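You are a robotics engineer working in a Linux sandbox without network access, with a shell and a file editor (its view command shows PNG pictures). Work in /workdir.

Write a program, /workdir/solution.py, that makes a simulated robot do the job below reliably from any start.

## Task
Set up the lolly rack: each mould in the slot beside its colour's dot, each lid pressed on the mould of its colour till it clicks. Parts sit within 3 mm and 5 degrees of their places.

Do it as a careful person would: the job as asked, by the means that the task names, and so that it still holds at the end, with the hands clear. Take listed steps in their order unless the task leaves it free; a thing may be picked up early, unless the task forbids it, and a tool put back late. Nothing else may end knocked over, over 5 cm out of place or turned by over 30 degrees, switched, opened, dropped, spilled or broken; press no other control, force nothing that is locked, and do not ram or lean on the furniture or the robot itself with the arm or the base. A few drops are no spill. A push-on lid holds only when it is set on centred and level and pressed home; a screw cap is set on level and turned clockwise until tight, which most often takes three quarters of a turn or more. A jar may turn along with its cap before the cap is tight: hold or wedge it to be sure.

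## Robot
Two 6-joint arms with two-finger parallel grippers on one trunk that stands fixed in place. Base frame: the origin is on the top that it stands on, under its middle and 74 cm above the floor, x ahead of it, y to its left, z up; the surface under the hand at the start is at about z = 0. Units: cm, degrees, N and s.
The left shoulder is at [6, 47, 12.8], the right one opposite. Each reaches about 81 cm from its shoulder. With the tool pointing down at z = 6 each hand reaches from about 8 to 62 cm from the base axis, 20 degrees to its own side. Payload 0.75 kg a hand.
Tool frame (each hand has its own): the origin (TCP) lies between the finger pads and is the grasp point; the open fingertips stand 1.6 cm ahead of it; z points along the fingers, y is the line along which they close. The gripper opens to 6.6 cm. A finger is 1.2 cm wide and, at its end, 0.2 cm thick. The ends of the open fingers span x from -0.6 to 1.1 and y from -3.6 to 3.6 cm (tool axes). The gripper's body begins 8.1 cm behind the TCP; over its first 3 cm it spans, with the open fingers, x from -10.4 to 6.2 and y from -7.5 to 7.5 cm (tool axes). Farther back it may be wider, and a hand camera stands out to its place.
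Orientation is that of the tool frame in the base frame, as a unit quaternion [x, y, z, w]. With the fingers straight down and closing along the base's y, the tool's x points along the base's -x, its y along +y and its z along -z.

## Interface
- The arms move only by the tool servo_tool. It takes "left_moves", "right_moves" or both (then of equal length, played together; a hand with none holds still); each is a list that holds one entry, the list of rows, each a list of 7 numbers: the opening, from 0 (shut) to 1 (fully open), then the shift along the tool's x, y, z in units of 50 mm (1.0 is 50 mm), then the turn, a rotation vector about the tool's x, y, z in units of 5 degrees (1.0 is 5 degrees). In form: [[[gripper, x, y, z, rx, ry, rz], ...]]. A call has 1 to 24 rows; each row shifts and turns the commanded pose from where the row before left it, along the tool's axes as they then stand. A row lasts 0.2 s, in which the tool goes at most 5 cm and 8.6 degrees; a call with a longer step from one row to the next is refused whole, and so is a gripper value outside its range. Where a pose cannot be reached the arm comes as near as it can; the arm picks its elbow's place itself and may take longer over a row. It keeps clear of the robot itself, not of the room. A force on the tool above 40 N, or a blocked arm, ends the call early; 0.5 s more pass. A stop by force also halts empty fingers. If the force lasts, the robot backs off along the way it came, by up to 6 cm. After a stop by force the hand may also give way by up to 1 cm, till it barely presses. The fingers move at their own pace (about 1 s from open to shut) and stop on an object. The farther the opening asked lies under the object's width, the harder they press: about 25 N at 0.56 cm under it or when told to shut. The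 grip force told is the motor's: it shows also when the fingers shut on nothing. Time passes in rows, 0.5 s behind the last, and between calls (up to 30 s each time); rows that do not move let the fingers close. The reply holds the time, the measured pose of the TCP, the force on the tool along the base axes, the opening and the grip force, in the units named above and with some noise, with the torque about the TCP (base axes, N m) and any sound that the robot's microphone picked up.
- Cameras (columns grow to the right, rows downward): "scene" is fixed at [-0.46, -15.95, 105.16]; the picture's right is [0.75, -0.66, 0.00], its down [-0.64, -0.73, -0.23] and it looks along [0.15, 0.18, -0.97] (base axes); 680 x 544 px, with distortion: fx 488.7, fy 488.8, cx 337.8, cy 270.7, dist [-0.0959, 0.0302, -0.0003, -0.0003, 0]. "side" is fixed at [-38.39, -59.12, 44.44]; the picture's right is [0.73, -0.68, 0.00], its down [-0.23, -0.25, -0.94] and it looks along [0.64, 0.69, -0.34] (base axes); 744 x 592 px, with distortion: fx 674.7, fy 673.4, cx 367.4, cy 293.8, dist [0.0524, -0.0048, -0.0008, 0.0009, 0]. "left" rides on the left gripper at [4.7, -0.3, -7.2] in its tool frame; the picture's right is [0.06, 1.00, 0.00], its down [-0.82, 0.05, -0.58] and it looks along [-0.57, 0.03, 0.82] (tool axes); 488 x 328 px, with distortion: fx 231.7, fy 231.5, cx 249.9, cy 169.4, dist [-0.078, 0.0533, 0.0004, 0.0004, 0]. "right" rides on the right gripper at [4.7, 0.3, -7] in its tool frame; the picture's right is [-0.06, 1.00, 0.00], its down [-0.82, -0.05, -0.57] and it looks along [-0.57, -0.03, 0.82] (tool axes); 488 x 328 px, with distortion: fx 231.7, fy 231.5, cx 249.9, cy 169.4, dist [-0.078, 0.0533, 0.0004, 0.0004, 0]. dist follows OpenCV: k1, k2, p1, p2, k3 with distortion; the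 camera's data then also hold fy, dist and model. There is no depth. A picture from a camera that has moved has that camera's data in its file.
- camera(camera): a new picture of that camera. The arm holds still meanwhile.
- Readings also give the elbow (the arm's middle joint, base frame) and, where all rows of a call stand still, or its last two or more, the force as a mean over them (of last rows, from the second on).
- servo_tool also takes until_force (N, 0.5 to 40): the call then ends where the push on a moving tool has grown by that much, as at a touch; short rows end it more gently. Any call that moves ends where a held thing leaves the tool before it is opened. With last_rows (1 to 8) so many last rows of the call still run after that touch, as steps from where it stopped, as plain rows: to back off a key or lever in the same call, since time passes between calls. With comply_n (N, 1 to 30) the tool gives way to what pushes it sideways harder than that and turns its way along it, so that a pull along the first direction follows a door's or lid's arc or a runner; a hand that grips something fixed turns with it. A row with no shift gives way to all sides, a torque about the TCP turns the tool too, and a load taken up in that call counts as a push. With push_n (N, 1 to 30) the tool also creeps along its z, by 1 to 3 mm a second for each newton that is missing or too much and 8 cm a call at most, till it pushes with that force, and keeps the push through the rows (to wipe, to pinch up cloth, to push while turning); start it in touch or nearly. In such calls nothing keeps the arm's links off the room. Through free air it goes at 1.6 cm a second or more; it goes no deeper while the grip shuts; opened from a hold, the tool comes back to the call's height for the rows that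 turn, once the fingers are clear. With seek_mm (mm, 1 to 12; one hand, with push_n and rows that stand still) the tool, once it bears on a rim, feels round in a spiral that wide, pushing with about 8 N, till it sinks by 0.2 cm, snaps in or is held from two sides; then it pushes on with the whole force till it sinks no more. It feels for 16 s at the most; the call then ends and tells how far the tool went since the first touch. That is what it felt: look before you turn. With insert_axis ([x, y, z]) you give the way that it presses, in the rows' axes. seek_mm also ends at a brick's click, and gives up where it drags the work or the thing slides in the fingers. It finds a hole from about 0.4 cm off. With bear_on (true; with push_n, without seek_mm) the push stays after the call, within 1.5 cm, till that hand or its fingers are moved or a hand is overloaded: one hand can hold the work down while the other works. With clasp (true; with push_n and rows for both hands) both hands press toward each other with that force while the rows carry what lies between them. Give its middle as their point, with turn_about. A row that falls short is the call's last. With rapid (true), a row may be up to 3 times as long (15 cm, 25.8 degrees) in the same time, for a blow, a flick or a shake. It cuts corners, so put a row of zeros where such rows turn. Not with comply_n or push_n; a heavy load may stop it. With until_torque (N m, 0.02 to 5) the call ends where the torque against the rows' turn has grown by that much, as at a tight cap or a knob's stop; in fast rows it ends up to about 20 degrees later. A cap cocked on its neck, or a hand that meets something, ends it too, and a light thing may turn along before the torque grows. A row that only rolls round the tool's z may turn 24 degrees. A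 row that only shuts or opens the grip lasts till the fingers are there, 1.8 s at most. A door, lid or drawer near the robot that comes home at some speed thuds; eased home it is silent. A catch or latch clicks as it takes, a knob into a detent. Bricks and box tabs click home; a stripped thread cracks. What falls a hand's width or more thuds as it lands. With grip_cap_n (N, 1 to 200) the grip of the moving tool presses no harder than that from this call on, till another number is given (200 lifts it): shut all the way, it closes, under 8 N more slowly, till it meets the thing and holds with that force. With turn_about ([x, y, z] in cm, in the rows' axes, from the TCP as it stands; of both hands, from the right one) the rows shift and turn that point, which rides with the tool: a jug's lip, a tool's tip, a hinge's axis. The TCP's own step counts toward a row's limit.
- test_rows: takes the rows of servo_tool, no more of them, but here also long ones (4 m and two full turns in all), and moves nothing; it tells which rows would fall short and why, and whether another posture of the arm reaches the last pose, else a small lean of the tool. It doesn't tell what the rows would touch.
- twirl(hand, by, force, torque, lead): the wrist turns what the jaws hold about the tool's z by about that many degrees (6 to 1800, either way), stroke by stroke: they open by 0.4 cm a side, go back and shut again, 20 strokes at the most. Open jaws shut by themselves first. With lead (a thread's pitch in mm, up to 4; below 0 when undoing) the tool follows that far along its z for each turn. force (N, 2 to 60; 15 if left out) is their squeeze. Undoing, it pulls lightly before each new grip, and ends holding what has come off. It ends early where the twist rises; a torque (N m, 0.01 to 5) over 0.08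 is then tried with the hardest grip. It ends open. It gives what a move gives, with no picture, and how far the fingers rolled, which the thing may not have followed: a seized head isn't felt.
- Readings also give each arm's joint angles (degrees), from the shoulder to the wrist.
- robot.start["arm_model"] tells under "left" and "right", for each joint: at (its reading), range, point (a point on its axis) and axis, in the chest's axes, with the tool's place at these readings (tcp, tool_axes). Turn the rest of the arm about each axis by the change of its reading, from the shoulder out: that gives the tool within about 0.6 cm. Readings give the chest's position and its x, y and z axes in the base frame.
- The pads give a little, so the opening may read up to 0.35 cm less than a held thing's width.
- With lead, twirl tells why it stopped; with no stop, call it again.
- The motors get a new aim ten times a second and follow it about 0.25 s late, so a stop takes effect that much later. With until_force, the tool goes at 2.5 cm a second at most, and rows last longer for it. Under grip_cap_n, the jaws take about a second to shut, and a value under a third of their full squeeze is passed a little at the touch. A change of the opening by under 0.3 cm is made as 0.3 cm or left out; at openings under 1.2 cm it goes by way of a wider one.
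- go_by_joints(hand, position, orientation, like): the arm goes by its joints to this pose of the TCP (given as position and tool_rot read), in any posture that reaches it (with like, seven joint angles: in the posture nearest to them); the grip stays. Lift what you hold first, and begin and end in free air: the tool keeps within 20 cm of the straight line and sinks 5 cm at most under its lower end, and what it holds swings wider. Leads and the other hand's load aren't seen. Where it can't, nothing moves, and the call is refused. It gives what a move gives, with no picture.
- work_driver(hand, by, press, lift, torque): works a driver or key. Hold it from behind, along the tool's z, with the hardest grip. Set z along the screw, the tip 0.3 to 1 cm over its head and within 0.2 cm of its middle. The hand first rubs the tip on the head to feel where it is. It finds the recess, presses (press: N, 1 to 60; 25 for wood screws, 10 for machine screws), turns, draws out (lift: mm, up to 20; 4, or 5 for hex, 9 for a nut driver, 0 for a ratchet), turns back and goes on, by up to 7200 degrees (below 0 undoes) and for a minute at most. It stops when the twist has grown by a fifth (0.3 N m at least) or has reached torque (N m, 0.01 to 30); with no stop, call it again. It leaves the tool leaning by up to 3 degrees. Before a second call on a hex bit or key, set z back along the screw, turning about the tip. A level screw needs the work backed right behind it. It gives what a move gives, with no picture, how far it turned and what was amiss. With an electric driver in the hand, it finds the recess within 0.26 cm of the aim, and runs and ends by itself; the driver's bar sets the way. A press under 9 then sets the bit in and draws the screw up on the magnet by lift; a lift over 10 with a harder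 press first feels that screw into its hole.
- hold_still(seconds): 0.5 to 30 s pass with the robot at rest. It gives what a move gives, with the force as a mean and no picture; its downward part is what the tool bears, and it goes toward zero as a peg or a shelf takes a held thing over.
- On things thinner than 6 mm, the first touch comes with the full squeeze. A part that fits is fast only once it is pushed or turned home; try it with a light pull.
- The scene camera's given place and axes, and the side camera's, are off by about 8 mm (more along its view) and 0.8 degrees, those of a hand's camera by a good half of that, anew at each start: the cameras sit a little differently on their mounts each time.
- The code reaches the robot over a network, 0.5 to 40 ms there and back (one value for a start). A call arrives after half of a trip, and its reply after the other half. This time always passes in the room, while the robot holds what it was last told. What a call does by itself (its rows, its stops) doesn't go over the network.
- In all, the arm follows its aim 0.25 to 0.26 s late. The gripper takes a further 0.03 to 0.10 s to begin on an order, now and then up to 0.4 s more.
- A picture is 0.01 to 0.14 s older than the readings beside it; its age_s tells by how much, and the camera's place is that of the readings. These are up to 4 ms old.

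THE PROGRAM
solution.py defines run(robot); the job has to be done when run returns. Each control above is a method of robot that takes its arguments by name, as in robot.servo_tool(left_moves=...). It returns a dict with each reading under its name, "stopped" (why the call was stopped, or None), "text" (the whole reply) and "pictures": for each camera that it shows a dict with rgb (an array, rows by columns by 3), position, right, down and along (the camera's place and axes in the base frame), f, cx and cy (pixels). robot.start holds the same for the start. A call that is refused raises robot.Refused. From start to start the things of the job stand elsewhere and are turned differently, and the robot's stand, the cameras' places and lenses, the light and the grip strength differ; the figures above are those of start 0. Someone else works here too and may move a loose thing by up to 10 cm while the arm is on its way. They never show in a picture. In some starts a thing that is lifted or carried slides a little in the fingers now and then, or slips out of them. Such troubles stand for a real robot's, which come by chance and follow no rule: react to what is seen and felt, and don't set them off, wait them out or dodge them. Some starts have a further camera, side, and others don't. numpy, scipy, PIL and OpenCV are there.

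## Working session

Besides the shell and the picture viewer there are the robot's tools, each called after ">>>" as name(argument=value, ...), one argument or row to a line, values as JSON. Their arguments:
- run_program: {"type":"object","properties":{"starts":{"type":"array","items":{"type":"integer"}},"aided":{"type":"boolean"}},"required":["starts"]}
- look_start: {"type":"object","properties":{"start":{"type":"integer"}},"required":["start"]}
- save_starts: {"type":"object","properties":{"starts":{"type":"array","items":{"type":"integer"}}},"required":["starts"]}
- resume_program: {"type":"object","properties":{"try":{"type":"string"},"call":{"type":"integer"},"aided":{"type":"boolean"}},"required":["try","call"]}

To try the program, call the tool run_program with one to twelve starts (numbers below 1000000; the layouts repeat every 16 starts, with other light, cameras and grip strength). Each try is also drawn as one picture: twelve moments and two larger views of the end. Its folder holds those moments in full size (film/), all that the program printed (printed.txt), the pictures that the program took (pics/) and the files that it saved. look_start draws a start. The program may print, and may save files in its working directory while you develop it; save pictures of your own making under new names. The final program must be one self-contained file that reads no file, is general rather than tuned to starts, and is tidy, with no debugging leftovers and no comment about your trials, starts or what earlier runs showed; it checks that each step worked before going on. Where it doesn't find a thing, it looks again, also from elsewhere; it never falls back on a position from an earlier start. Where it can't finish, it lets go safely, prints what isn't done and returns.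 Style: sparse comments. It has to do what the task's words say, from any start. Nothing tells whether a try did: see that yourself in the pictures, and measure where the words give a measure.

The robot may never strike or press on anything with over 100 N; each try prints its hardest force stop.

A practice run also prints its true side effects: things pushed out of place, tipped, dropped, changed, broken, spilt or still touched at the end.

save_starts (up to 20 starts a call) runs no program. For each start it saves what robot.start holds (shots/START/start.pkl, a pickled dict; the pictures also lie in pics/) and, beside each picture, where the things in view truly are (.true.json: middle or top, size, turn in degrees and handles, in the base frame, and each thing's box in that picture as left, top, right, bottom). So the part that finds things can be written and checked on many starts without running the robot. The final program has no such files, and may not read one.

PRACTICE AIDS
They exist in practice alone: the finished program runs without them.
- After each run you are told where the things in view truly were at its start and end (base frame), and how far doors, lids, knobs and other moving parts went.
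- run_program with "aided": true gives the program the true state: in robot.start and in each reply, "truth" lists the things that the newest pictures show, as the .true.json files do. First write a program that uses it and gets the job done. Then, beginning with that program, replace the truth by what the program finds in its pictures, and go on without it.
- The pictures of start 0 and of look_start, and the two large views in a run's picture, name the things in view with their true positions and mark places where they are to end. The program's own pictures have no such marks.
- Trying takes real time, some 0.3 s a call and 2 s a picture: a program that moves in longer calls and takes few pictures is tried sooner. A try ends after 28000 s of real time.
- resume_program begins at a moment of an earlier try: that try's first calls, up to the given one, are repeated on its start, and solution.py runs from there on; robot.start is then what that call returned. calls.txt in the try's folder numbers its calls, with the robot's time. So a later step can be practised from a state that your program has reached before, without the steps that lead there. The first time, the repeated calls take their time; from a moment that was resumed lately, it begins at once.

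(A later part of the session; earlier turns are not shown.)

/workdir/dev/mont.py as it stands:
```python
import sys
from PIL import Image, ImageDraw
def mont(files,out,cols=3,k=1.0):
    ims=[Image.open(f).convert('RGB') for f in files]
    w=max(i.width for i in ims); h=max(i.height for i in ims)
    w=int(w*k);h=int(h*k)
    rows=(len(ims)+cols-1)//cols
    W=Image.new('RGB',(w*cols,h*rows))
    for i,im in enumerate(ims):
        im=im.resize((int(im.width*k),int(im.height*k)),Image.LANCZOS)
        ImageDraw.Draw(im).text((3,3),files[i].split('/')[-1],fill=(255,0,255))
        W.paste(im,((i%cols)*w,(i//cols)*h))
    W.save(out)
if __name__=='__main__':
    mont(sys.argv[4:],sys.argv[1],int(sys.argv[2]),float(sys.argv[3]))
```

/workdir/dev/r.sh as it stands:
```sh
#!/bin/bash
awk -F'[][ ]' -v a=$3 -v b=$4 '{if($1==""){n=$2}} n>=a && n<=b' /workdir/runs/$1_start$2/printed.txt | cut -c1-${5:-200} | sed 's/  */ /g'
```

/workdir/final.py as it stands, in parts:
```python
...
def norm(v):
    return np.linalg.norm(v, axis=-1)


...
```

```bash
cd /workdir; cat src/plan.py src/shapes.py
```

```text
from world import *

LEVERS = np.radians([55, 60, 45, 20, 28, 12])  # about how far the hand goes for a degree of each joint
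HOVER = {MOULD: MOULD_HEIGHT - COLLAR + 1.4, LID: STICK_END + 1.2}
HANDOVER, SET_DOWN = 3.0, 3.2
FREE_FALL = 1.2  # how far a mould may be left to slide into its slot


def likeness(arm, grasp, holds):
    return sum(1 / (1 + gap(grasp.T, g.T)[1] / 30) for a, g in holds if a is arm)


class Planner:
    """Finds free paths, places to look from, and the grasps and changes of grasp that bring a part home."""

    def __init__(self, world):
        self.world = world
        self.random = np.random.default_rng(1)
        air = pose(Rotation.random(5000, 2).as_matrix(), self.random.uniform((16, -24, 17), (42, 24, 30), (5000, 3)))
        spots = np.array([flat(*v) for v in self.random.uniform((12, -36, 0), (46, 36, 360), (2500, 3))])
        flips = np.tile([np.eye(4), HALF_TURN], (len(spots) // 2, 1, 1))
        self.places = {(shape, in_air): air if in_air else spots @ RESTS[shape][0][0] @ flips
                       for shape in (MOULD, LID) for in_air in (0, 1)}
        self.tables = {}

    def route(self, arm, goal, margin, without=()):
        """Postures that lead to the goal and keep the margin, but near an end that has less; or None."""
        world, kin = self.world, arm.kin
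        free = world.gauge(arm, world.hand_boxes(arm), world.boxes(without, [world.arms[OTHER[arm.hand]]]), margin + 0.5)
        ends = np.array([arm.q, goal])
        tools, spare, room = kin.forward(ends), free(ends), min(3, kin.room(ends).min() - 0.5)

        def fine(qs):
            far, turned = gap(kin.forward(qs)[:, None], tools)
            needed = np.minimum(margin, (spare - 0.2 + 0.3 * np.maximum(far + turned / 6 - 4, 0)).min(1))
            return (free(qs) >= needed) & (kin.room(qs) > room)

        middle = line(*tools, 2)[0]
        near = [backed(T, d) for T in tools for d in (4, 9)] + [shifted(T, d * Z) for T in (*tools, middle) for d in (3, 6, 10, 16)]
        scattered = ends[0] + self.random.uniform(-0.1, 1.1, (150, 6)) * (ends[1] - ends[0]) \
            + self.random.normal(0, 1, (150, 6)) * (14, 14, 16, 20, 20, 20) - (0, 10, 0, 0, 0, 0)
        nodes = np.clip(np.vstack([kin.joints(np.array(near)), scattered]), kin.limits[:, 0] + 7, kin.limits[:, 1] - 7)
        nodes = np.vstack([ends, nodes[fine(nodes)][:70]])
        length = np.abs(nodes[:, None] - nodes) @ LEVERS
        heap, paths = [(0.0, 0.0, 0, ())], {}
        for _ in range(300):
            while heap and heap[0][2] in paths:
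                heapq.heappop(heap)
            if not heap:
                break
            _, cost, node, before = heapq.heappop(heap)
            if before and not fine(np.linspace(nodes[before[-1]], nodes[node], 2 + int(length[before[-1], node] / 2))).all():
                continue
            paths[node] = before + (node,)
            if node == 1:
                return [nodes[i] for i in paths[1][1:]]
            for after, step in enumerate(length[node] + 8):
                heapq.heappush(heap, (cost + step + 1.3 * length[after, 1], cost + step, after, paths[node]))
        return None

    def sights(self, arm, target, distance, axes, margin, angle=21.0):
        """Of tool poses with these axes, those from which the camera sees the target clearly, and their strains."""
        spot = self.world.calibration.mount(arm.hand)[:3, 3] + distance * turn(Y, -angle)[:, 2]
        poses = pose(axes, target - axes @ spot)
        strain = arm.kin.strain(poses)
        around = self.world.boxes(arms=[self.world.arms[OTHER[arm.hand]]])
        ok = np.isfinite(strain)
        if ok.any():
            ok[ok] = self.world.gauge(arm, gripper(WIDEST), around, margin + 0.5)(arm.kin.joints(poses[ok])) >= margin
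        return poses[ok], strain[ok]

    def vantage(self, arm, part, distance, like, margin):
        """A tool pose, turned little from the given one, for a look at a thing."""
        turns = unit(self.random.normal(size=(160, 3))) * np.radians(np.linspace(0, 75, 160))[:, None]
        poses, strain = self.sights(arm, part.middle, distance, Rotation.from_rotvec(turns).as_matrix() @ like[:3, :3], margin)
        if not len(poses):
            return None
        eyes = (poses @ self.world.calibration.mount(arm.hand))[:, :3, 3]
        around, points = self.world.boxes([part], [self.world.arms[OTHER[arm.hand]]]), apply(part.T, part.shape.points[::5])
        blocked = np.array([hidden(eye, points, around).mean() for eye in eyes])
        return poses[np.argmin(gap(poses, like)[1] / 8 + strain + 8 * blocked)]

    def effort(self, arm, poses):
        """The strain of going straight through tool poses that lie along the first axis."""
        jump = np.abs(np.diff(arm.kin.joints(poses), axis=0)).max((0, -1))
        return np.where(jump < 45, arm.kin.strain(poses).mean(0) + ramp(poses[0, ..., 2, 2], -0.6, 0.4) ** 2 * 2, np.inf)

    def squeeze(self, arm, hand, poses, around, least):
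        """A cost for tight places along tool poses, infinite for too tight ones."""
        spare = self.world.gauge(arm, hand, around, 1.5)(arm.kin.joints(poses)).min()
        return 2.5 * ramp(spare, 1.2, 0) ** 2 + 20 * max(0, -spare) if spare > least else math.inf

    def sunk(self, part):
        """How deep the part reaches into the rack, the holder or a mould."""
        sockets = [t for t in self.world.things() if t is not part and (t.shape in (RACK, HOLDER) or (t.shape is MOULD and t.home))]
        tops = [t.T[2, 3] for t in sockets if clearance(part.boxes, t.boxes) < (0.5 if part.T[2, 2] > 0.8 else -0.5)]
        return max(tops, default=-math.inf) - apply(part.T, part.shape.vertices)[:, 2].min()

    def lift_needed(self, part):
        return max(2.5, self.sunk(part) + 1)

    def pick_cost(self, arm, part, grasp, around, lift):
        """The cost of picking a part up. With it, by how much to lean the grasp about a lying lid's axis,
        and how much higher to grip so that the fingertips stay off the table."""
        lowest, hand = apply(part.T, part.shape.vertices)[:, 2].min(), gripper(grasp.opening)
        T, options = shifted(part.T, -lowest * (lowest < 1) * Z), [(math.inf, (0, 0))]
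        for roll in (0, -13, 13, -25, 25) if part.shape is LID and abs(T[2, 2]) < 0.6 > abs((T @ grasp.T)[2, 1]) else (0,):
            way = T @ flat(0, 0, roll) @ grasp.way_in
            higher = max(0.0, 0.28 - bottom(placed(way[0], hand)))
            if way[0, 2, 2] > -0.4 or higher > 0.65 or min(options)[0] < abs(roll) / 12:
                continue
            way = shifted(way, higher * Z)
            up = np.array([shifted(way[0], d * lift * Z) for d in (0.5, 1)])
            cost = self.effort(arm, np.vstack([way[::-1], up])) + 0.8 * (between(way[0, :3, 2], -Z) / 45) ** 2
            if cost < math.inf:
                cost += self.squeeze(arm, hand, way, around, part.margin) + abs(roll) / 12 + 4 * higher
            if cost < math.inf:
                options.append((cost + 0.3 * self.squeeze(arm, gripper(grasp.width), up, around, part.margin), (roll, higher)))
        cost, manner = min(options)
        return cost + 3 * likeness(arm, grasp, part.failed), manner

    def fit_cost(self, arm, part, grasp):
        """The cost of bringing a part home from this grasp, and whether to give it a half turn for that."""
        held, hover = part.arm is arm and arm.grasp is grasp, HOVER[part.shape]
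        if held:
            tool, heights = inv(arm.grip), (0.1, hover - 3, hover - 2) if part.shape is LID else (FREE_FALL, hover - 1.8, hover - 0.8)
        else:
            tool, heights = grasp.T, (0.1 if part.shape is LID else 0.6, hover - 1, hover)
        tilt = between(tool[:3, 2], -Z)
        if not grasp.head or tilt > 52:
            return math.inf, False
        options = []
        for flipped in (False, True):
            T = self.world.seat(part.colour) @ (HALF_TURN if flipped else np.eye(4)) @ tool
            way = shifted(T, np.outer(heights, Z))
            cost = self.effort(arm, way) + (tilt / 22) ** 2 + grasp.across * (0.5 if part.shape is LID else 1.0)
            if cost < math.inf:
                cost += self.squeeze(arm, gripper(grasp.opening), way, self.world.boxes([part, self.world.twin(part)]), part.margin)
            options.append((cost + (0 if held else 3 * likeness(arm, grasp, part.awkward)), flipped))
        return min(options)

    def spare_places(self, arm):
        """Tool poses in which the held part can be left on a free patch of the table, the gentlest first."""
        world, hand = self.world, self.world.hand_boxes(arm)
        T = np.array([pointing((x, y, 0), *angles) for x, y, *angles in
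                      self.random.uniform((12, -48, -180, -55, -55), (46, 48, 180, 55, 55), (3000, 5))])
        T[:, 2, 3] = 0.15 - bottom(placed(T, hand))
        part = T @ arm.grip
        fall = np.min([between(part[:, 2, :3], sign * rest[2, :3]) for rest, _, _ in RESTS[arm.part.shape] for sign in (1, -1)], 0) / 8 \
            if arm.part.shape is MOULD else part[:, 2, 3]
        cost = self.effort(arm, np.array([T, shifted(T, 8 * Z)])) + fall
        T = T[np.argsort(cost)[:min(200, np.isfinite(cost).sum())]]
        return T[world.gauge(arm, hand, world.boxes(arms=[world.arms[OTHER[arm.hand]]])[1:], 6)(arm.kin.joints(T)) > 5]

    def holds(self, shape):
        return [(arm, grasp) for arm in self.world.arms.values() for grasp in GRASPS[shape]]

    def reach(self, arm, shape, grasp, in_air):
        """The effort of taking or leaving a part with this grasp at each of the places for a change of grasp."""
        T = self.places[shape, in_air] @ grasp.T
        cost = T[:, 2, 3] / 30 if in_air else np.where(T[:, 2, 2] < -0.6, 2 + 2 * T[:, 2, 2], np.inf)
        if not in_air and clearance(placed(T[:2], gripper(grasp.opening)), TABLE).max() < 0.15:
            cost += np.inf
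        ok = np.isfinite(cost) & (norm(T[:, :3, 3] - arm.kin.hand * T[:, :3, 2] - arm.kin.shoulder) < arm.kin.upper + arm.kin.fore)
        cost[~ok] = np.inf
        cost[ok] += self.effort(arm, np.array([T[ok], backed(T[ok], 9) if in_air else shifted(T[ok], 9 * Z)]))
        return cost

    def changes(self, shape):
        """For changes of grasp by way of the table and from hand to hand: each hold's efforts at the places,
        and the least cost between any two holds where nothing is in the way."""
        if shape not in self.tables:
            holds, grasps = self.holds(shape), GRASPS[shape]
            efforts = [np.array([self.reach(arm, shape, g, in_air) for arm, g in holds], np.float32) for in_air in (False, True)]
            least = np.array([[(E[:, row < np.inf] + row[row < np.inf]).min(1, initial=np.inf) for row in E] for E in efforts])
            apart = np.zeros((len(grasps), len(grasps)), bool)
            for i, g in enumerate(grasps):
                others = [j for j, h in enumerate(grasps) if h.head != g.head]
                apart[i, others] = clearance(np.array([grasps[j].sweep for j in others]), g.sweep[0], 1.2).min(1) > 1.0
            least[1][np.kron(1 - np.eye(2), apart & apart.T) == 0] = np.inf
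            self.tables[shape] = efforts, least
        return self.tables[shape]

    def change(self, part, first, second, in_air):
        """The cost and the part's pose for a change from one hold to another, with all that stands about."""
        world, shape = self.world, part.shape
        (giver, held), (taker, grasp) = (self.holds(shape)[i] for i in (first, second))
        costs = self.changes(shape)[0][in_air][[first, second]].sum(0)
        order = np.argsort(costs)[:80]
        order = order[np.isfinite(costs[order])]
        places, around = self.places[shape, in_air][order], world.boxes([part])
        ok = clearance(placed(places, shape.boxes), around[1:], 6) >= 5
        for arm, g in ((giver, held), (taker, grasp)):
            if ok.any():
                T = places[ok] @ g.T
                q = arm.kin.joints(np.array([T, backed(T, 9 if in_air else 4)]))
                ok[ok] = (world.gauge(arm, gripper(g.opening), around[0 if in_air else 1:])(q).min(0) >= 3) \
                    & (clearance(placed(T, gripper(g.opening)), TABLE) > 0.15)
        for i in np.flatnonzero(ok)[:5]:
            giving = world.arm_boxes(giver, giver.kin.joints(places[i] @ held.T), gripper(held.opening))
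            taking = taker.kin.joints(np.array([backed(places[i] @ grasp.T, d) for d in (0, 9)]))
            if not in_air or world.gauge(taker, gripper(grasp.opening), giving)(taking).min() > 0.9:
                return costs[order[i]], places[i]
        return math.inf, None

    def plan(self, part, taker=None):
        """The cheapest steps that bring the part home, each as (kind, arm, grasp, detail); or None."""
        holds = self.holds(part.shape)
        fits = [self.fit_cost(arm, part, g) for arm, g in holds]
        if part.arm:
            picks = [(0 if hold == (part.arm, part.arm.grasp) else math.inf, 0) for hold in holds]
        else:
            around, lift = self.world.boxes([part]), self.lift_needed(part)
            picks = [self.pick_cost(arm, part, g, around, lift) if taker in (None, arm) else (math.inf, 0) for arm, g in holds]
        first, last = (np.array([cost for cost, _ in options]) for options in (picks, fits))
        fees = np.array([SET_DOWN + 4 * (part.shape is LID), HANDOVER])
        costs, places = self.changes(part.shape)[1] + fees[:, None, None], {}
        for _ in range(400):
            edges, to_go = costs.min(0), last
            for _ in range(4):
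                to_go = np.minimum(last, (edges + to_go).min(1))
            i = int(np.argmin(first + to_go))
            if first[i] + to_go[i] == math.inf:
                break
            steps = [] if part.arm else [("pick", *holds[i], picks[i][1])]
            while last[i] > to_go[i]:
                j = int(np.argmin(edges[i] + to_go))
                key = int(np.argmin(costs[:, i, j])), i, j
                if key not in places:
                    cost, places[key] = self.change(part, i, j, key[0])
                    costs[key] = cost + fees[key[0]]
                    break
                steps.append((("set down", "hand over")[key[0]], *holds[j], places[key]))
                i = j
            else:
                return steps + [("fit", *holds[i], fits[i][1])]
        return None
from geo import *


# Shapes. A mould's origin is the middle of its mouth and a lid's the middle of its plate's underside,
# so the two coincide once the lid is home. The rack's and the holder's origin is the middle of the top.

COLOURS = ("blue", "green", "yellow", "red")
RACK_TOP, HOLDER_TOP = 8.2, 6.8
MOULD_HEIGHT, COLLAR, PLUG, STICK_END, HANDLE_END = 8.8, 1.2, 0.6, 6.1, 4.8
QUADRANTS = ((1, 1), (-1, 1), (-1, -1), (1, -1))
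SLOT, SLOT_HALF, DOT, DOT_RADIUS = (4.5, 3.0), (2.35, 1.25), (8.63, 3.0), 0.91
HALF_TURN = flat(0, 0, 180)
WIDEST, PAD = 6.6, 0.3


def ring(hx, hy, z, radius=0.0):
    """Corners of a rounded rectangle, counter-clockwise."""
    steps = np.radians([0, 30, 60, 90] if radius else [0])
    return np.array([(sx * (hx - radius) + radius * math.cos(k * math.pi / 2 + a),
                      sy * (hy - radius) + radius * math.sin(k * math.pi / 2 + a), z)
                     for k, (sx, sy) in enumerate(QUADRANTS) for a in steps])


class Shape:
    """Convex pieces for the outline, creases within it, boxes for clearance, and points spread through them."""

    def __init__(self, name, pieces, creases=()):
        self.name, self.creases = name, creases
        self.pieces = [np.vstack(rings) for rings in pieces]
        self.boxes = np.array([box(*zip(p.min(0), p.max(0))) for p in self.pieces])
        self.vertices = np.vstack(self.pieces)
        self.middle = (self.vertices.min(0) + self.vertices.max(0)) / 2
        grids = [itertools.product(*(np.linspace(-0.7 * h, 0.7 * h, min(7, 1 + round(2 * h))) for h in B[3, :3]))
                 for B in self.boxes]
        self.points = np.vstack([apply(B, list(grid)) for B, grid in zip(self.boxes, grids)])

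    def at(self, T):
        return [apply(T, p) for p in self.pieces]

    def squeezed(self, share):
        return Shape(self.name, [[p * (share, 1, 1)] for p in self.pieces], [c * (share, 1, 1) for c in self.creases])

    def apart(self, A, B):
        """How far the shape moves between two poses, at most; a half turn about its axis changes nothing."""
        return min(norm(apply(A, self.vertices) - apply(T, self.vertices)).max() for T in (B, B @ HALF_TURN))


MOULD = Shape("mould", [[ring(2.7, 1.38, 0, 0.65), ring(2.7, 1.38, -COLLAR, 0.65)],
                        [ring(2.3, 1.17, -COLLAR, 0.5), ring(2.05, 1.1, -MOULD_HEIGHT, 0.5)]],
              [ring(2.14, 1.09, 0, 0.5), ring(2.0, 0.97, -8.5, 0.3)])
LID = Shape("lid", [[ring(1.0, 0.58, 0.37, 0.28), ring(1.0, 0.58, 4.47, 0.28), ring(0.67, 0.3, HANDLE_END)],
                    [ring(0.56, 0.15, -PLUG), ring(0.56, 0.15, -5.75), ring(0.26, 0.15, -STICK_END)],
                    [ring(2.87, 1.6, 0, 0.6), ring(2.87, 1.6, 0.48, 0.6)],
                    [ring(1.98, 0.88, 0), ring(1.98, 0.88, -PLUG)]],
            [ring(2.77, 1.57, 0.48, 0.65)])
RACK = Shape("rack", [[ring(10.5, 6.5, 0), ring(10.5, 6.5, -RACK_TOP)]])
HOLDER = Shape("holder", [[ring(11.8, 4, 0), ring(11.8, 4, -HOLDER_TOP)]])

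# The leaflet's origin is the middle of its foot, with x pointing to its back.
BOARD = pose(turn(Y, 35))
PAGE = apply(BOARD, [(0, 21, 0), (0, 21, 29.7), (0, -21, 29.7), (0, -21, 0)])
LEAFLET = Shape("leaflet", [[ring(9.6, 21, 0) + 9.6 * X, ring(0.3, 21, 26.5) + 18.9 * X]])
LEAFLET.boxes = np.vstack([placed(BOARD, [box((0, 3), (-21, 21), (0, 32.4))]), [box((9.5, 19.3), (-21, 21), (0, 13))]])

TABLE = np.array([box((-40, 110), (-150, 150), (-30, 0))])
TRUNK = np.array([box((-5.5, 5.5), (-5.5, 5.5), (0, 5)), box((-25, 4), (-4, 4), (5, 12)),
                  box((-25, 2), (-3, 3), (12, 52)), box((-25, 6), (-11, 11), (52, 75))])
ARM_BASE = np.vstack([placed(flat(0, 0, yaw), [box((-10, 10), (-4.2, 4.2), (0, 1.8))]) for yaw in (0, 45, 90, 135)]
                     + [placed(flat(0, 0, yaw), [box((-6, 6), (-3.5, 3.5), (0, 9))]) for yaw in (0, 60, 120)]
                     + [[box((-4.5, 4.5), (-4.5, 4.5), (9, 18)), box((-22, -6), (-5, 5), (0, 6))]])
UPPER_ARM, FOREARM = np.array([box((-4, 4), (-3.5, 3.5), (6, 35))]), np.array([box((-5, 5), (-3.5, 3.5), (-4, 27))])
PALM = np.array([box((-2.5, 2.5), (-7.5, 7.5), (-10, -7.3)), box((2.5, 6.2), (-1.2, 1.2), (-9.4, -7.1)),
                 box((-11.7, -3), (-2.5, 2.5), (-13.9, -9.3)), box((-3.6, 3.6), (-3.6, 3.6), (-23.5, -10))])
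FINGER = np.array([box((-0.35, 1.0), (0, 0.45), (0.9, 1.6)), box((-0.7, 1.15), (0.05, 0.8), (0.1, 0.9)),
                   box((-1.1, 1.4), (0.15, 1.25), (-1.0, 0.1)), box((-1.65, 1.7), (0.25, 1.85), (-2.5, -1.0)),
                   box((-2.3, 2.1), (0.4, 2.5), (-4.0, -2.5)), box((-2.6, 3.15), (0.5, 2.7), (-7.3, -4.0))])


def gripper(width):
    """The boxes of a hand in its tool frame, the fingers first."""
    finger = placed(pose(p=Y * width / 2), FINGER)
    return np.vstack([finger, placed(np.diag([1.0, -1, 1, 1]), finger), PALM])


class Grasp:
    """A way to hold a part: by its head (collar, handle) or tail (body, stick), with the fingers closing
    in a direction about its axis, and the tool pitched from that axis. T is the tool in the part's frame."""

    def __init__(self, shape, head, yaw, pitch):
        self.head, self.pitch, self.across = head, pitch, yaw % 180 == 90
        height = {MOULD: (-5.5, -0.6), LID: (-3.9, 2.6)}[shape][head]
        ahead = 0.9 if shape is LID and head and abs(pitch) > 45 else 0.7 if shape is MOULD and head else 0.4
        self.T = pointing(height * Z, yaw, pitch) @ pose(p=(-PAD, 0, -ahead))
        taper = 0.95 if shape is MOULD and not head else 1
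        self.width = 2 * taper * shape.boxes[0 if head else 1][3, 0 if self.across else 1]
        self.opening = min(WIDEST, max(self.width + 1.4, 2.0))
        self.way_in = np.array([backed(self.T, distance) for distance in (0, 1.5, 3.5)])
        self.sweep = placed(self.way_in, gripper(self.opening))
        others = np.delete(shape.boxes, 0 if head else 1, 0)
        self.fits = min(clearance(placed(self.T, gripper(self.width)), others), clearance(self.sweep, shape.boxes).min()) > 0.2


HEAD_PITCHES = (0, 7, 14, 21, 28, 36, 45, 60, 75, 90, 105)
TAIL_PITCHES = (60, 75, 90, 105, 120, 140, 160, 180)
GRASPS = {shape: [g for head, pitches in ((True, HEAD_PITCHES), (False, TAIL_PITCHES)) for yaw in (0, 90, 180, 270)
                  for pitch in sorted({*pitches, *(-p for p in pitches if p < 180)})
                  if (g := Grasp(shape, head, yaw, pitch)).fits] for shape in (MOULD, LID)}


def resting(shape, R, floor=0.0):
    return pose(R, Z * (floor - (shape.vertices @ R[2]).min()))


# The poses in which a part may come to rest, but for place and heading; each with its support and likelihood.
RESTS = {MOULD: [(resting(MOULD, np.eye(3)), None, 1.0), (pose(p=Z * (RACK_TOP + COLLAR)), RACK, 1.0),
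                 (resting(MOULD, turn(X, 180)), None, 0.85), (resting(MOULD, np.eye(3), RACK_TOP), RACK, 0.85),
                 (resting(MOULD, np.eye(3), HOLDER_TOP), HOLDER, 0.75)]
         + [(resting(MOULD, R, floor), support, likelihood) for R in (turn(X, 87.3), turn(Y, 85.1))
            for floor, support, likelihood in ((0, None, 0.9), (RACK_TOP, RACK, 0.9), (HOLDER_TOP, HOLDER, 0.75))],
         LID: [(resting(LID, turn(X, 103)), None, 1.0), (pose(p=Z * (HOLDER_TOP + PLUG)), HOLDER, 1.0),
               (pose(p=Z * (RACK_TOP + COLLAR)), RACK, 0.95), (resting(LID, turn(X, 103), RACK_TOP), RACK, 0.85),
               (resting(LID, turn(X, 103), HOLDER_TOP), HOLDER, 0.85)]
         + [(resting(LID, R), None, 0.85) for R in (turn(X, 76.5), turn(Y, 114), turn(Y, 67.5))]}
```

```bash
cd /workdir; dev/r.sh 022 203 199 280 190
```

```text
[199 324s] rack scene True share 0.99 n 159 moved [-0.04 -0.01 0.06 -0.03 0.03 0.05]
[199 324s] survey bl:32,-33/3 gl:49,-28/106 yl:25,-17/101 rl:34,-19/104 
[199 324s] plan blue lid pick R Hx21 > fit
[201 331s] locate blue lid q 0.75 (array([ 31.75, -32.64, 6.67]), 3) 0.87 true [31.3, -32.9, 6.8] yaw -90.0 tilt 0
[201 331s] holder True share 1.00 [-0.1 0.21 0.24 0.2 0.12 -0.02]
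[201 331s] see yellow lid q 0.00 [ 0.04 0.43 -0.01 -0.01 -0. 0.41] 
[201 331s] see red lid q 0.97 [-0.14 0.16 0.19 0.24 -0.15 -0. ] 
[201 331s] plan blue lid pick R Hx21 > fit
[204 334s] see blue lid q 0.82 [-0.27 -0.07 0.13 0.11 -0.19 -1.65] 
[204 334s] holder True share 1.00 [-0.01 -0.07 -0.01 -0.09 0.01 -0.23]
[204 334s] see yellow lid q 0.00 [-0.02 0.27 0.02 0. -0.01 0.78] 
[204 334s] see red lid q 0.94 [ 0.02 -0.15 0.09 0.08 -0.04 0.17] 
[207 339s] settle 2 calls [-0.03 0.18 0.17] -> [-0. 0.07 0.01 -0.18 -0.1 0.1 ]
[208 339s] see blue lid q 0.74 [ 0.01 0.04 -0.03 0.05 -0.16 0.21] 
[210 342s] settle 1 calls [-0.01 0.18 0.3 ] -> [-0.13 0.08 0.15 -0.16 0.26 -0.19]
[211 342s] see blue lid q 0.75 [-0.02 0.03 0.04 0.07 -0.27 -0.36] 
[212 344s] shut 1.66
[214 346s] held blue lid q 0.86 w 1.66 change [-0.01 0.17 -0.09 0.01 -3.74 -0.56] vs Hx14 [ 0.19 0.11 -0.04 -0.06 2.75 -0.37] true [31.1, -32.8, 16.2] yaw -89.0 tilt 0
[214 346s] plan blue lid fit
[216 350s] rack right True share 0.90 n 95 moved [ 0.08 0.03 0.04 -0.41 -0.08 -0.12]
[216 350s] held blue lid q 0.81 w 1.66 change [ 0.03 0.02 -0.02 -0.13 -0. 0.2 ] vs Hx14 [ 0.23 0.13 -0.06 -0.19 2.74 -0.17] true [33.0, 3.4, 17.3] yaw -16.0 tilt 0
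[218 352s] rack right True share 0.91 n 81 moved [-0.08 0.06 -0.04 -0.55 -0.2 -0.17]
[218 352s] held blue lid q 0.81 w 1.66 change [-0. -0.01 0.02 -0.14 -0.01 0.11] vs Hx14 [ 0.22 0.12 -0.05 -0.34 2.73 -0.06] true [33.3, 3.5, 15.9] yaw -16.0 tilt 1
[219 354s] down z 17.9 F [-0.1 0.5 -1.6] off [ 0.04 0.25 -0.06 -0.02 -0.15 -0.04]
[220 355s] down z 17.0 F [-2.2 -3.8 -1.6] off [-0. 0.23 0.07 0.04 0.14 0.08]
[221 358s] down z 14.0 F [-1.3 -1. -1.7] off [ 0.1 0.11 -0.34 -0.31 0.17 -0.05]
[222 358s] rack right True share 0.86 n 71 moved [-0.1 -0.07 -0.04 -0. 0.07 0.13]
[222 358s] held blue lid q 0.68 w 1.89 change [-0.04 -0.01 0.04 0.42 -0.02 0.64] vs Hx14 [ 0.18 0.11 -0.01 0.07 2.71 0.59] true [33.3, 3.5, 10.0] yaw -16.0 tilt 1
[229 368s] settle 7 calls [ 0.13 0.19 -0.04] -> [-0.08 0.06 0.05 -1.15 0.12 -0.18]
[230 368s] rack right True share 0.87 n 71 moved [-0.06 0.05 0.1 0.15 0.07 0.13]
[230 368s] held blue lid q 0.69 w 1.89 change [-0. -0. 0.01 -0.35 -0.02 -0.04] vs Hx14 [ 0.18 0.1 0. -0.28 2.69 0.54] true [33.1, 3.4, 10.1] yaw -15.0 tilt 1
[231 369s] down z 12.9 F [-2.8 -4.8 -1.7] off [-0.02 0.09 0.47 0.13 -0.18 -0.06]
[232 371s] lean 5 F [-0.84 -2. -0.19] off [-0.16 0.09 0.36 0.09 0.07 -0.03] h 0.76
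[233 372s] lean 9 F [-2.14 -4.22 0.3 ] off [-0.2 0.07 -0.02 -0.56 0.19 -0.1 ] h 0.39
[234 373s] lean 13 F [-1.12 -2.82 5.61] off [-0.2 0.09 -0.01 -0.47 0.26 -0.09] h 0.38
[235 375s] lean 17 F [-2.15 -4.18 8.18] off [-0.2 0.1 -0.01 -0.57 0.2 -0.1 ] h 0.38
[236 376s] lean 21 F [ 0.55 -0.03 14.83] off [-0.17 0.09 -0.03 -0.44 0.44 -0.23] h 0.35
[237 377s] lean 25 F [ 1.59 1.72 16.48] off [-0.17 0.06 -0. -0.27 0.4 -0.17] h 0.35
[238 378s] lean 29 F [ 2.24 2.8 21.35] off [-0.13 0.05 -0.05 -0.24 0.55 -0.15] h 0.31
[239 380s] lean 33 F [ 2.3 3.67 25.12] off [-0.09 0.05 -0.05 -0.08 0.52 -0.16] h 0.26
[240 381s] lean 37 F [ 1.19 2.27 22.52] off [-0.07 0.03 -0.02 -0.05 0.65 0.02] h 0.24
[241 382s] lean 41 F [ 2.57 3.95 28.85] off [-0.09 -0.02 -0.03 -0.07 0.56 -0.42] h 0.21
[242 384s] lean 45 F [ 4.1 5.57 30.18] off [-0.09 -0.07 -0.01 -0.11 0.41 -0.52] h 0.20
[243 385s] lean 49 F [ 2.3 3.03 30.9 ] off [-0.09 -0.07 -0.02 -0.17 0.51 -0.5 ] h 0.18
[244 386s] lean 53 F [ 2.72 3.9 27.73] off [-0.18 -0.25 -1.03 -1.48 1.11 -0.3 ] h -0.85
[245 387s] STOPPED stopped in row 2 (right hand): the force on the tool passed its limit at 48 N (the readings are from after the stop); the commanded pose is now the measured one
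Setback with the blue lid: the right arm was stopped: stopped in row 2 (right hand): the force on the tool passed its limit at 48 N (the readings are from after the stop); the commanded pose
[252 398s] held blue lid q 0.81 w 1.92 change [-0.52 0.05 -1.04 -2.83 -3.02 -1.08] vs Hx14 [-0.34 0.15 -1.04 -3.09 -0.31 -0.61] true [24.3, -52.2, 29.5] yaw -90.0 tilt 14
[253 398s] rack scene True share 1.00 n 157 moved [-0.03 -0.02 0.07 -0.02 0.03 0.02]
[253 398s] survey bl:24,-52/13 gl:49,-28/106 yl:25,-17/101 rl:34,-19/103 
[253 398s] plan blue lid fit
[255 404s] rack right True share 0.92 n 88 moved [-0.02 0.01 0.05 -0.19 -0.24 -0.03]
[255 404s] held blue lid q 0.81 w 1.92 change [-0. -0. 0. 0.06 0.01 0.14] vs Hx14 [-0.34 0.15 -1.04 -3.04 -0.31 -0.46] true [33.2, 3.3, 16.5] yaw -16.0 tilt 0
[256 407s] down z 16.8 F [-0.2 -0.6 -0.3] off [ 0.06 0.28 -0.45 -0.21 0.17 -0.25]
[257 408s] down z 15.9 F [0.7 2.2 0. ] off [-0.08 0.4 -0.45 -0.32 0.09 -0.1 ]
[258 411s] down z 12.9 F [-0.1 -1.6 -1.5] off [-0. 0.16 -0.67 -0.55 0.17 -0.2 ]
[259 411s] rack right True share 0.79 n 41 moved [ 0. -0.01 -0.03 0.06 0.13 0.1 ]
[259 411s] held blue lid q 0.73 w 1.92 change [-0.04 -0.01 0.03 0.5 0.01 0.82] vs Hx14 [-0.38 0.14 -1. -2.53 -0.32 0.36] true [33.2, 3.5, 9.8] yaw -16.0 tilt 1
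[266 421s] settle 7 calls [ 0.01 0.18 -0.26] -> [-0.08 0.17 0.15 -0.77 0.39 0.03]
[267 421s] rack right True share 0.80 n 43 moved [ 0.04 0.11 0.01 0.17 0.1 -0.04]
[267 421s] held blue lid q 0.70 w 1.92 change [ 0.01 -0. -0.02 0.24 -0.01 0.6 ] vs Hx14 [-0.37 0.14 -1.02 -2.3 -0.34 0.96] true [33.1, 3.5, 10.2] yaw -15.0 tilt 1
[268 423s] down z 11.7 F [-2.6 -4.6 -1.7] off [-0.03 0.16 0.36 0.19 -0.27 -0.08]
[269 424s] lean 5 F [-0.29 -0.56 0.58] off [-0.07 0.16 0.26 0.19 -0.27 -0.08] h 0.66
[270 425s] lean 9 F [-0.38 -1. 1.17] off [-0.08 0.13 -0.1 -0.17 0.03 -0.07] h 0.30
[271 427s] lean 13 F [ 0.26 -1.98 3.98] off [ 0.01 0.06 -0.21 -0.42 -0.01 -0.1 ] h 0.09
[272 428s] lean 17 F [-0.95 -2.58 8.19] off [ 0.02 0.06 -0.02 -0.5 -0.05 -0.36] h 0.06
[273 429s] lean 21 F [ 0.28 -0.38 13.7 ] off [ 0.01 0.05 -0.02 -0.34 -0.07 -0.37] h 0.05
[274 431s] lean 25 F [-0.03 -0.98 14.3 ] off [ 0.01 0.04 -0.01 -0.41 0.02 -0.35] h 0.04
[275 432s] lean 29 F [-0.18 -1.57 16.87] off [ 0. 0.01 -0.02 -0.42 -0.01 -0.11] h 0.02
[276 433s] heard: snap
[276 433s] lean 33 F [ 1.28 -1. 19.48] off [ 0.02 -0. -0.06 -0.48 0.12 -0.42] h -0.04
[277 435s] lean 0 F [-0.08 -1.32 3.54] off [ 0.03 0.05 -0.01 0.17 -0.04 0.07] h -0.05
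[280 438s] rack right True share 0.89 n 80 moved [-0.04 -0.04 0.02 0.02 0.04 0.14]
[280 438s] see blue lid q 0.78 [-0.04 0.08 0.02 -0.54 0.13 0.74] true [33.2, 3.6, 8.9] yaw -15.0 tilt 0
The blue lid is in place.
```

```bash
cd /workdir; cat > dev/lp2.py <<'E'
import re,glob,sys,numpy as np
rows=[]
for f in sorted(glob.glob('runs/01[7-9]_*/printed.txt')+glob.glob('runs/02[0-9]_*/printed.txt')):
    seq=[];snap=False
    for l in open(f):
        if 'heard' in l and 'snap' in l: snap=True
        m=re.search(r'\[(\d+) .*lean (\d+) F \[(.*?)\] off \[(.*?)\] h (\S+)',l)
        if m:
            n=int(m[2]); F=np.array(m[3].split(),float)
            if n==0:
                if seq: rows.append((f[5:-12],int(m[1]),snap,seq))
                seq=[];snap=False
            else:
                if n==5: seq=[];
                seq.append((n,F[2],float(m[5]),np.linalg.norm(F*(.7,.7,1))))
        if 'STOPPED' in l and seq: rows.append((f[5:-12],-1,snap,seq)); seq=[]; snap=False
ok=[r for r in rows if r[2]]; bad=[r for r in rows if not r[2]]
print(len(ok),len(bad))
print('click force pct',np.percentile([max(s[1] for s in r[3]) for r in ok],[0,10,50,90,97,100]).round(1))
print('click cmd pct',np.percentile([r[3][-1][0] for r in ok],[0,10,50,90,97,100]))
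print('h at click',np.percentile([r[3][-1][2] for r in ok],[0,3,10,50,90,97,100]).round(2))
print('h before click',np.percentile([r[3][-2][2] for r in ok if len(r[3])>1],[0,3,10,50,90,97,100]).round(2))
for F in (10,15,20,25):
    hs=[next((s[2] for s in r[3][:-1] if s[1]>F),None) for r in ok]; hs=[h for h in hs if h is not None]
    print(F,len(hs),np.round(sorted(hs)[-8:],2))
for r in bad: print(r[0],r[1],' '.join('%.0f/%.2f'%s[1:3] for s in r[3]))
E
python3 dev/lp2.py
```

```text
202 16
click force pct [ 6.9 11.9 16.5 21.1 23.8 26.9]
click cmd pct [13. 21. 25. 33. 37. 45.]
h at click [-0.28 -0.17 -0.08  0.02  0.12  0.16  0.19]
h before click [-0.17 -0.08  0.    0.1   0.2   0.24  0.37]
10 168 [0.26 0.26 0.26 0.27 0.28 0.32 0.32 0.43]
15 78 [0.22 0.23 0.23 0.25 0.25 0.28 0.31 0.43]
20 11 [0.12 0.16 0.17 0.19 0.23 0.25 0.3  0.41]
25 0 []
017_start33 418 0/0.44 8/0.33 10/0.33 9/0.32 16/0.32 15/0.32 20/0.33 22/0.33 23/0.32 25/0.30 27/0.28 30/0.26
017_start33 453 1/0.22 8/0.21 8/0.21 9/0.21 14/0.20 15/0.20 21/0.20 23/0.19 26/0.22 24/0.22 27/0.21 28/0.20
017_start35 428 2/0.61 5/0.61 12/0.60
017_start38 468 -0/0.71 1/0.63 6/0.62
017_start38 499 3/0.43 6/0.46 8/0.46 9/0.44 12/0.45 15/0.45 18/0.44 23/0.45 23/0.44 30/0.44 35/0.44
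017_start40 447 1/0.63 1/0.50 6/0.49 13/0.47 14/0.47 16/0.47 17/0.46 22/0.45 25/0.43 27/0.40 23/0.37 29/0.36
017_start46 542 7/0.40 7/0.40 10/0.37 11/0.39 14/0.39 16/0.37 20/0.39 23/0.39 23/0.39 27/0.38 27/0.29 30/0.23
018_start57 330 -1/0.84 1/-0.01 9/-0.55 10/-0.57 16/-0.61 17/-0.61 15/-0.61 18/-0.61 20/-0.61 28/-0.62 28/-0.63 32/-0.69
018_start57 434 0/0.78 0/0.46 1/-0.33 13/-0.68 14/-0.70 17/-0.70 18/-0.68 23/-0.68 23/-0.69 29/-0.70 33/-0.71
018_start57 623 3/0.56 4/0.56 13/0.55
019_start70 433 1/0.51 1/0.43 6/0.38 10/0.39 13/0.38 17/0.37 19/0.32 23/0.31 25/0.30 27/0.29 29/0.24 31/0.14
019_start72 419 2/0.30 2/0.30 6/0.30 10/0.30 13/0.29 16/0.29 19/0.29 23/0.28 23/0.24 28/0.23 33/0.22
020_start81 581 3/0.21 9/0.21 5/0.22 12/0.20 14/0.17 16/0.17 19/0.17 21/0.16 27/0.16 32/0.15 31/0.15 33/0.14
020_start89 260 10/0.59 11/0.60 15/0.59
020_start92 535 3/0.40 4/0.40 7/0.41 11/0.40 12/0.40 17/0.40 21/0.38 22/0.38 27/0.38 32/0.38 35/0.37
022_start203 -1 -0/0.76 0/0.39 6/0.38 8/0.38 15/0.35 16/0.35 21/0.31 25/0.26 23/0.24 29/0.21 30/0.20 31/0.18 28/-0.85
```

```bash
cd /workdir; ls runs/021_start209/pics | grep png | tr '\n' ' ' | cut -c1-3000; awk '$2>250 && $2<620' runs/021_start209/calls.txt | awk '{printf "%s:%s:%s ",$1,$2,substr($4,1,3)}'
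```

```text
000_left.png 000_right.png 000_scene.png 000_side.png 009_scene.png 012_left.png 014_left.png 017_left.png 021_left.png 025_left.png 028_left.png 032_right.png 034_right.png 038_right.png 040_right.png 044_right.png 046_right.png 049_scene.png 052_left.png 055_left.png 058_left.png 061_left.png 065_left.png 069_left.png 078_left.png 087_left.png 092_left.png 102_left.png 111_left.png 121_left.png 127_scene.png 130_left.png 134_left.png 138_left.png 143_left.png 146_left.png 148_left.png 157_left.png 166_left.png 170_scene.png 174_left.png 175_left.png 181_left.png 183_left.png 185_left.png 188_left.png 192_left.png 201_left.png 210_left.png 217_left.png 219_left.png 229_left.png 237_left.png 241_left.png 248_left.png 250_left.png 260_left.png 268_left.png 277_left.png 287_left.png 289_scene.png 291_left.png 300_left.png 307_left.png 310_left.png 319_left.png 327_left.png 336_left.png 344_left.png 349_left.png 353_left.png 362_left.png 372_left.png 374_scene.png 376_left.png 384_left.png 386_left.png 391_left.png 396_left.png 399_left.png 402_left.png 411_left.png 420_left.png 425_scene.png 427_left.png 430_left.png 433_left.png 435_left.png 438_left.png 442_left.png 452_left.png 460_left.png 468_left.png 474_scene.png 476_right.png 479_right.png 482_right.png 484_right.png 487_right.png 490_right.png 494_left.png 499_left.png 501_left.png 505_left.png 508_left.png 512_left.png 516_left.png 527_left.png 531_scene.png 534_right.png 537_right.png 540_right.png 543_right.png 546_right.png 549_right.png 552_left.png 555_left.png 557_left.png 560_left.png 563_left.png 567_left.png 570_left.png 572_left.png 576_left.png 583_left.png 594_left.png 598_scene.png 601_right.png 604_right.png 608_right.png 610_right.png 613_right.png 615_right.png 618_left.png 620_left.png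 623_left.png 627_left.png 632_left.png 634_left.png 638_left.png 647_left.png 667_left.png 670_left.png 673_left.png 676_left.png 683_left.png 686_left.png 690_left.png 699_left.png 707_left.png 720_left.png 724_scene.png 727_right.png 729_right.png 732_right.png 734_right.png 736_right.png 742_right.png 745_right.png 748_right.png 752_right.png 756_right.png 765_right.png 773_right.png 775_right.png 778_right.png 782_right.png 785_right.png 797_right.png 802_scene.png 
145:254.5:ser 146:256.0:ser 147:256.0:cam 148:256.8:cam 149:258.3:ser 150:259.7:ser 151:261.0:ser 152:262.4:ser 153:262.4:cam 154:264.7:ser 155:264.7:cam 156:266.5:ser 157:266.6:cam 158:268.1:ser 159:271.0:ser 160:271.1:cam 161:276.7:ser 162:279.8:ser 163:279.8:cam 164:281.7:ser 165:283.1:ser 166:284.4:ser 167:285.8:ser 168:287.1:ser 169:288.5:ser 170:289.8:ser 171:291.2:ser 172:291.2:cam 173:292.7:ser 174:294.1:ser 175:295.4:ser 176:296.8:ser 177:298.1:ser 178:299.5:ser 179:300.9:ser 180:300.9:cam 181:302.6:ser 182:304.3:ser 183:306.1:ser 184:311.6:ser 185:313.2:ser 186:313.2:cam 187:318.4:ser 188:318.4:cam 189:320.1:ser 190:321.4:ser 191:322.8:ser 192:324.2:ser 193:325.6:ser 194:326.9:ser 195:328.3:ser 196:329.6:ser 197:329.6:cam 198:331.1:ser 199:332.4:ser 200:333.8:ser 201:335.1:ser 202:336.4:ser 203:337.8:ser 204:339.3:ser 205:339.4:cam 206:341.0:ser 207:342.4:ser 208:343.7:ser 209:343.8:cam 210:345.5:ser 211:347.3:ser 212:349.0:ser 213:355.1:ser 214:358.8:ser 215:358.8:cam 216:364.1:ser 217:364.2:cam 218:366.1:ser 219:367.4:ser 220:368.7:ser 221:370.1:ser 222:371.4:ser 223:372.8:ser 224:374.1:ser 225:375.4:ser 226:375.5:cam 227:377.0:ser 228:378.4:ser 229:379.7:ser 230:381.1:ser 231:382.4:ser 232:383.7:ser 233:385.2:ser 234:385.2:cam 235:386.7:ser 236:388.0:ser 237:389.4:ser 238:390.7:ser 239:392.1:ser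 240:393.4:ser 241:394.8:ser 242:394.8:cam 243:396.4:ser 244:398.2:ser 245:398.9:go_ 246:400.7:ser 247:401.4:go_ 248:407.4:ser 249:410.8:ser 250:411.5:go_ 251:411.5:cam 252:412.3:go_ 253:412.3:cam 254:419.6:ser 255:419.6:cam 256:421.5:ser 257:422.8:ser 258:424.2:ser 259:425.5:ser 260:426.9:ser 261:428.2:ser 262:429.6:ser 263:430.9:ser 264:430.9:cam 265:432.7:ser 266:434.5:ser 267:436.3:ser 268:441.9:ser 269:443.6:ser 270:443.6:cam 271:449.2:ser 272:453.4:ser 273:453.4:cam 274:454.9:ser 275:456.2:ser 276:457.5:ser 277:458.9:ser 278:460.2:ser 279:461.7:ser 280:463.0:ser 281:463.1:cam 282:464.6:ser 283:465.9:ser 284:467.3:ser 285:468.6:ser 286:470.0:ser 287:471.3:ser 288:472.7:ser 289:472.7:cam 290:474.3:ser 291:475.7:ser 292:477.0:ser 293:478.4:ser 294:479.7:ser 295:481.2:ser 296:482.5:ser 297:482.5:cam 298:484.0:ser 299:485.4:ser 300:486.8:ser 301:488.1:ser 302:489.4:ser 303:490.8:ser 304:492.1:ser 305:492.1:cam 306:493.8:ser 307:495.5:ser 308:497.4:ser 309:503.6:ser 310:503.7:cam 311:509.6:ser 312:513.4:ser 313:513.4:cam 314:515.3:ser 315:516.7:ser 316:518.0:ser 317:519.4:ser 318:520.7:ser 319:522.1:ser 320:523.4:ser 321:524.7:ser 322:524.8:cam 323:526.6:ser 324:528.6:ser 325:529.3:go_ 326:530.9:ser 327:531.6:go_ 328:537.2:ser 329:542.4:ser 330:543.1:go_ 331:543.1:cam 332:543.9:go_ 333:543.9:cam 334:550.1:ser 335:550.1:cam 336:552.5:ser 337:553.8:ser 338:555.8:ser 339:556.7:ser 340:558.7:ser 341:560.2:ser 342:562.0:ser 343:562.0:cam 344:564.1:ser 345:564.1:cam 346:566.4:ser 347:567.7:ser 348:569.1:ser 349:570.4:ser 350:570.5:cam 351:572.2:ser 352:573.6:ser 353:574.9:ser 354:575.0:cam 355:576.5:ser 356:579.4:ser 357:579.4:cam 358:585.2:ser 359:586.2:ser 360:586.2:cam 361:588.4:ser 362:589.8:ser 363:591.1:ser 364:592.5:ser 365:593.8:ser 366:595.2:ser 367:596.5:ser 368:597.9:ser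 369:597.9:cam 370:599.5:ser 371:600.9:ser 372:602.8:ser 373:605.0:ser 374:606.9:ser 375:607.9:ser 376:610.0:ser 377:610.0:cam 378:615.8:ser 
```

```bash
cd /workdir; p=runs/021_start209/pics; python3 dev/mont.py dev/a.png 3 1.0 $p/192_left.png $p/210_left.png $p/237_left.png $p/277_left.png $p/300_left.png $p/344_left.png $p/372_left.png $p/396_left.png $p/399_left.png
```

```text
(no output)
```

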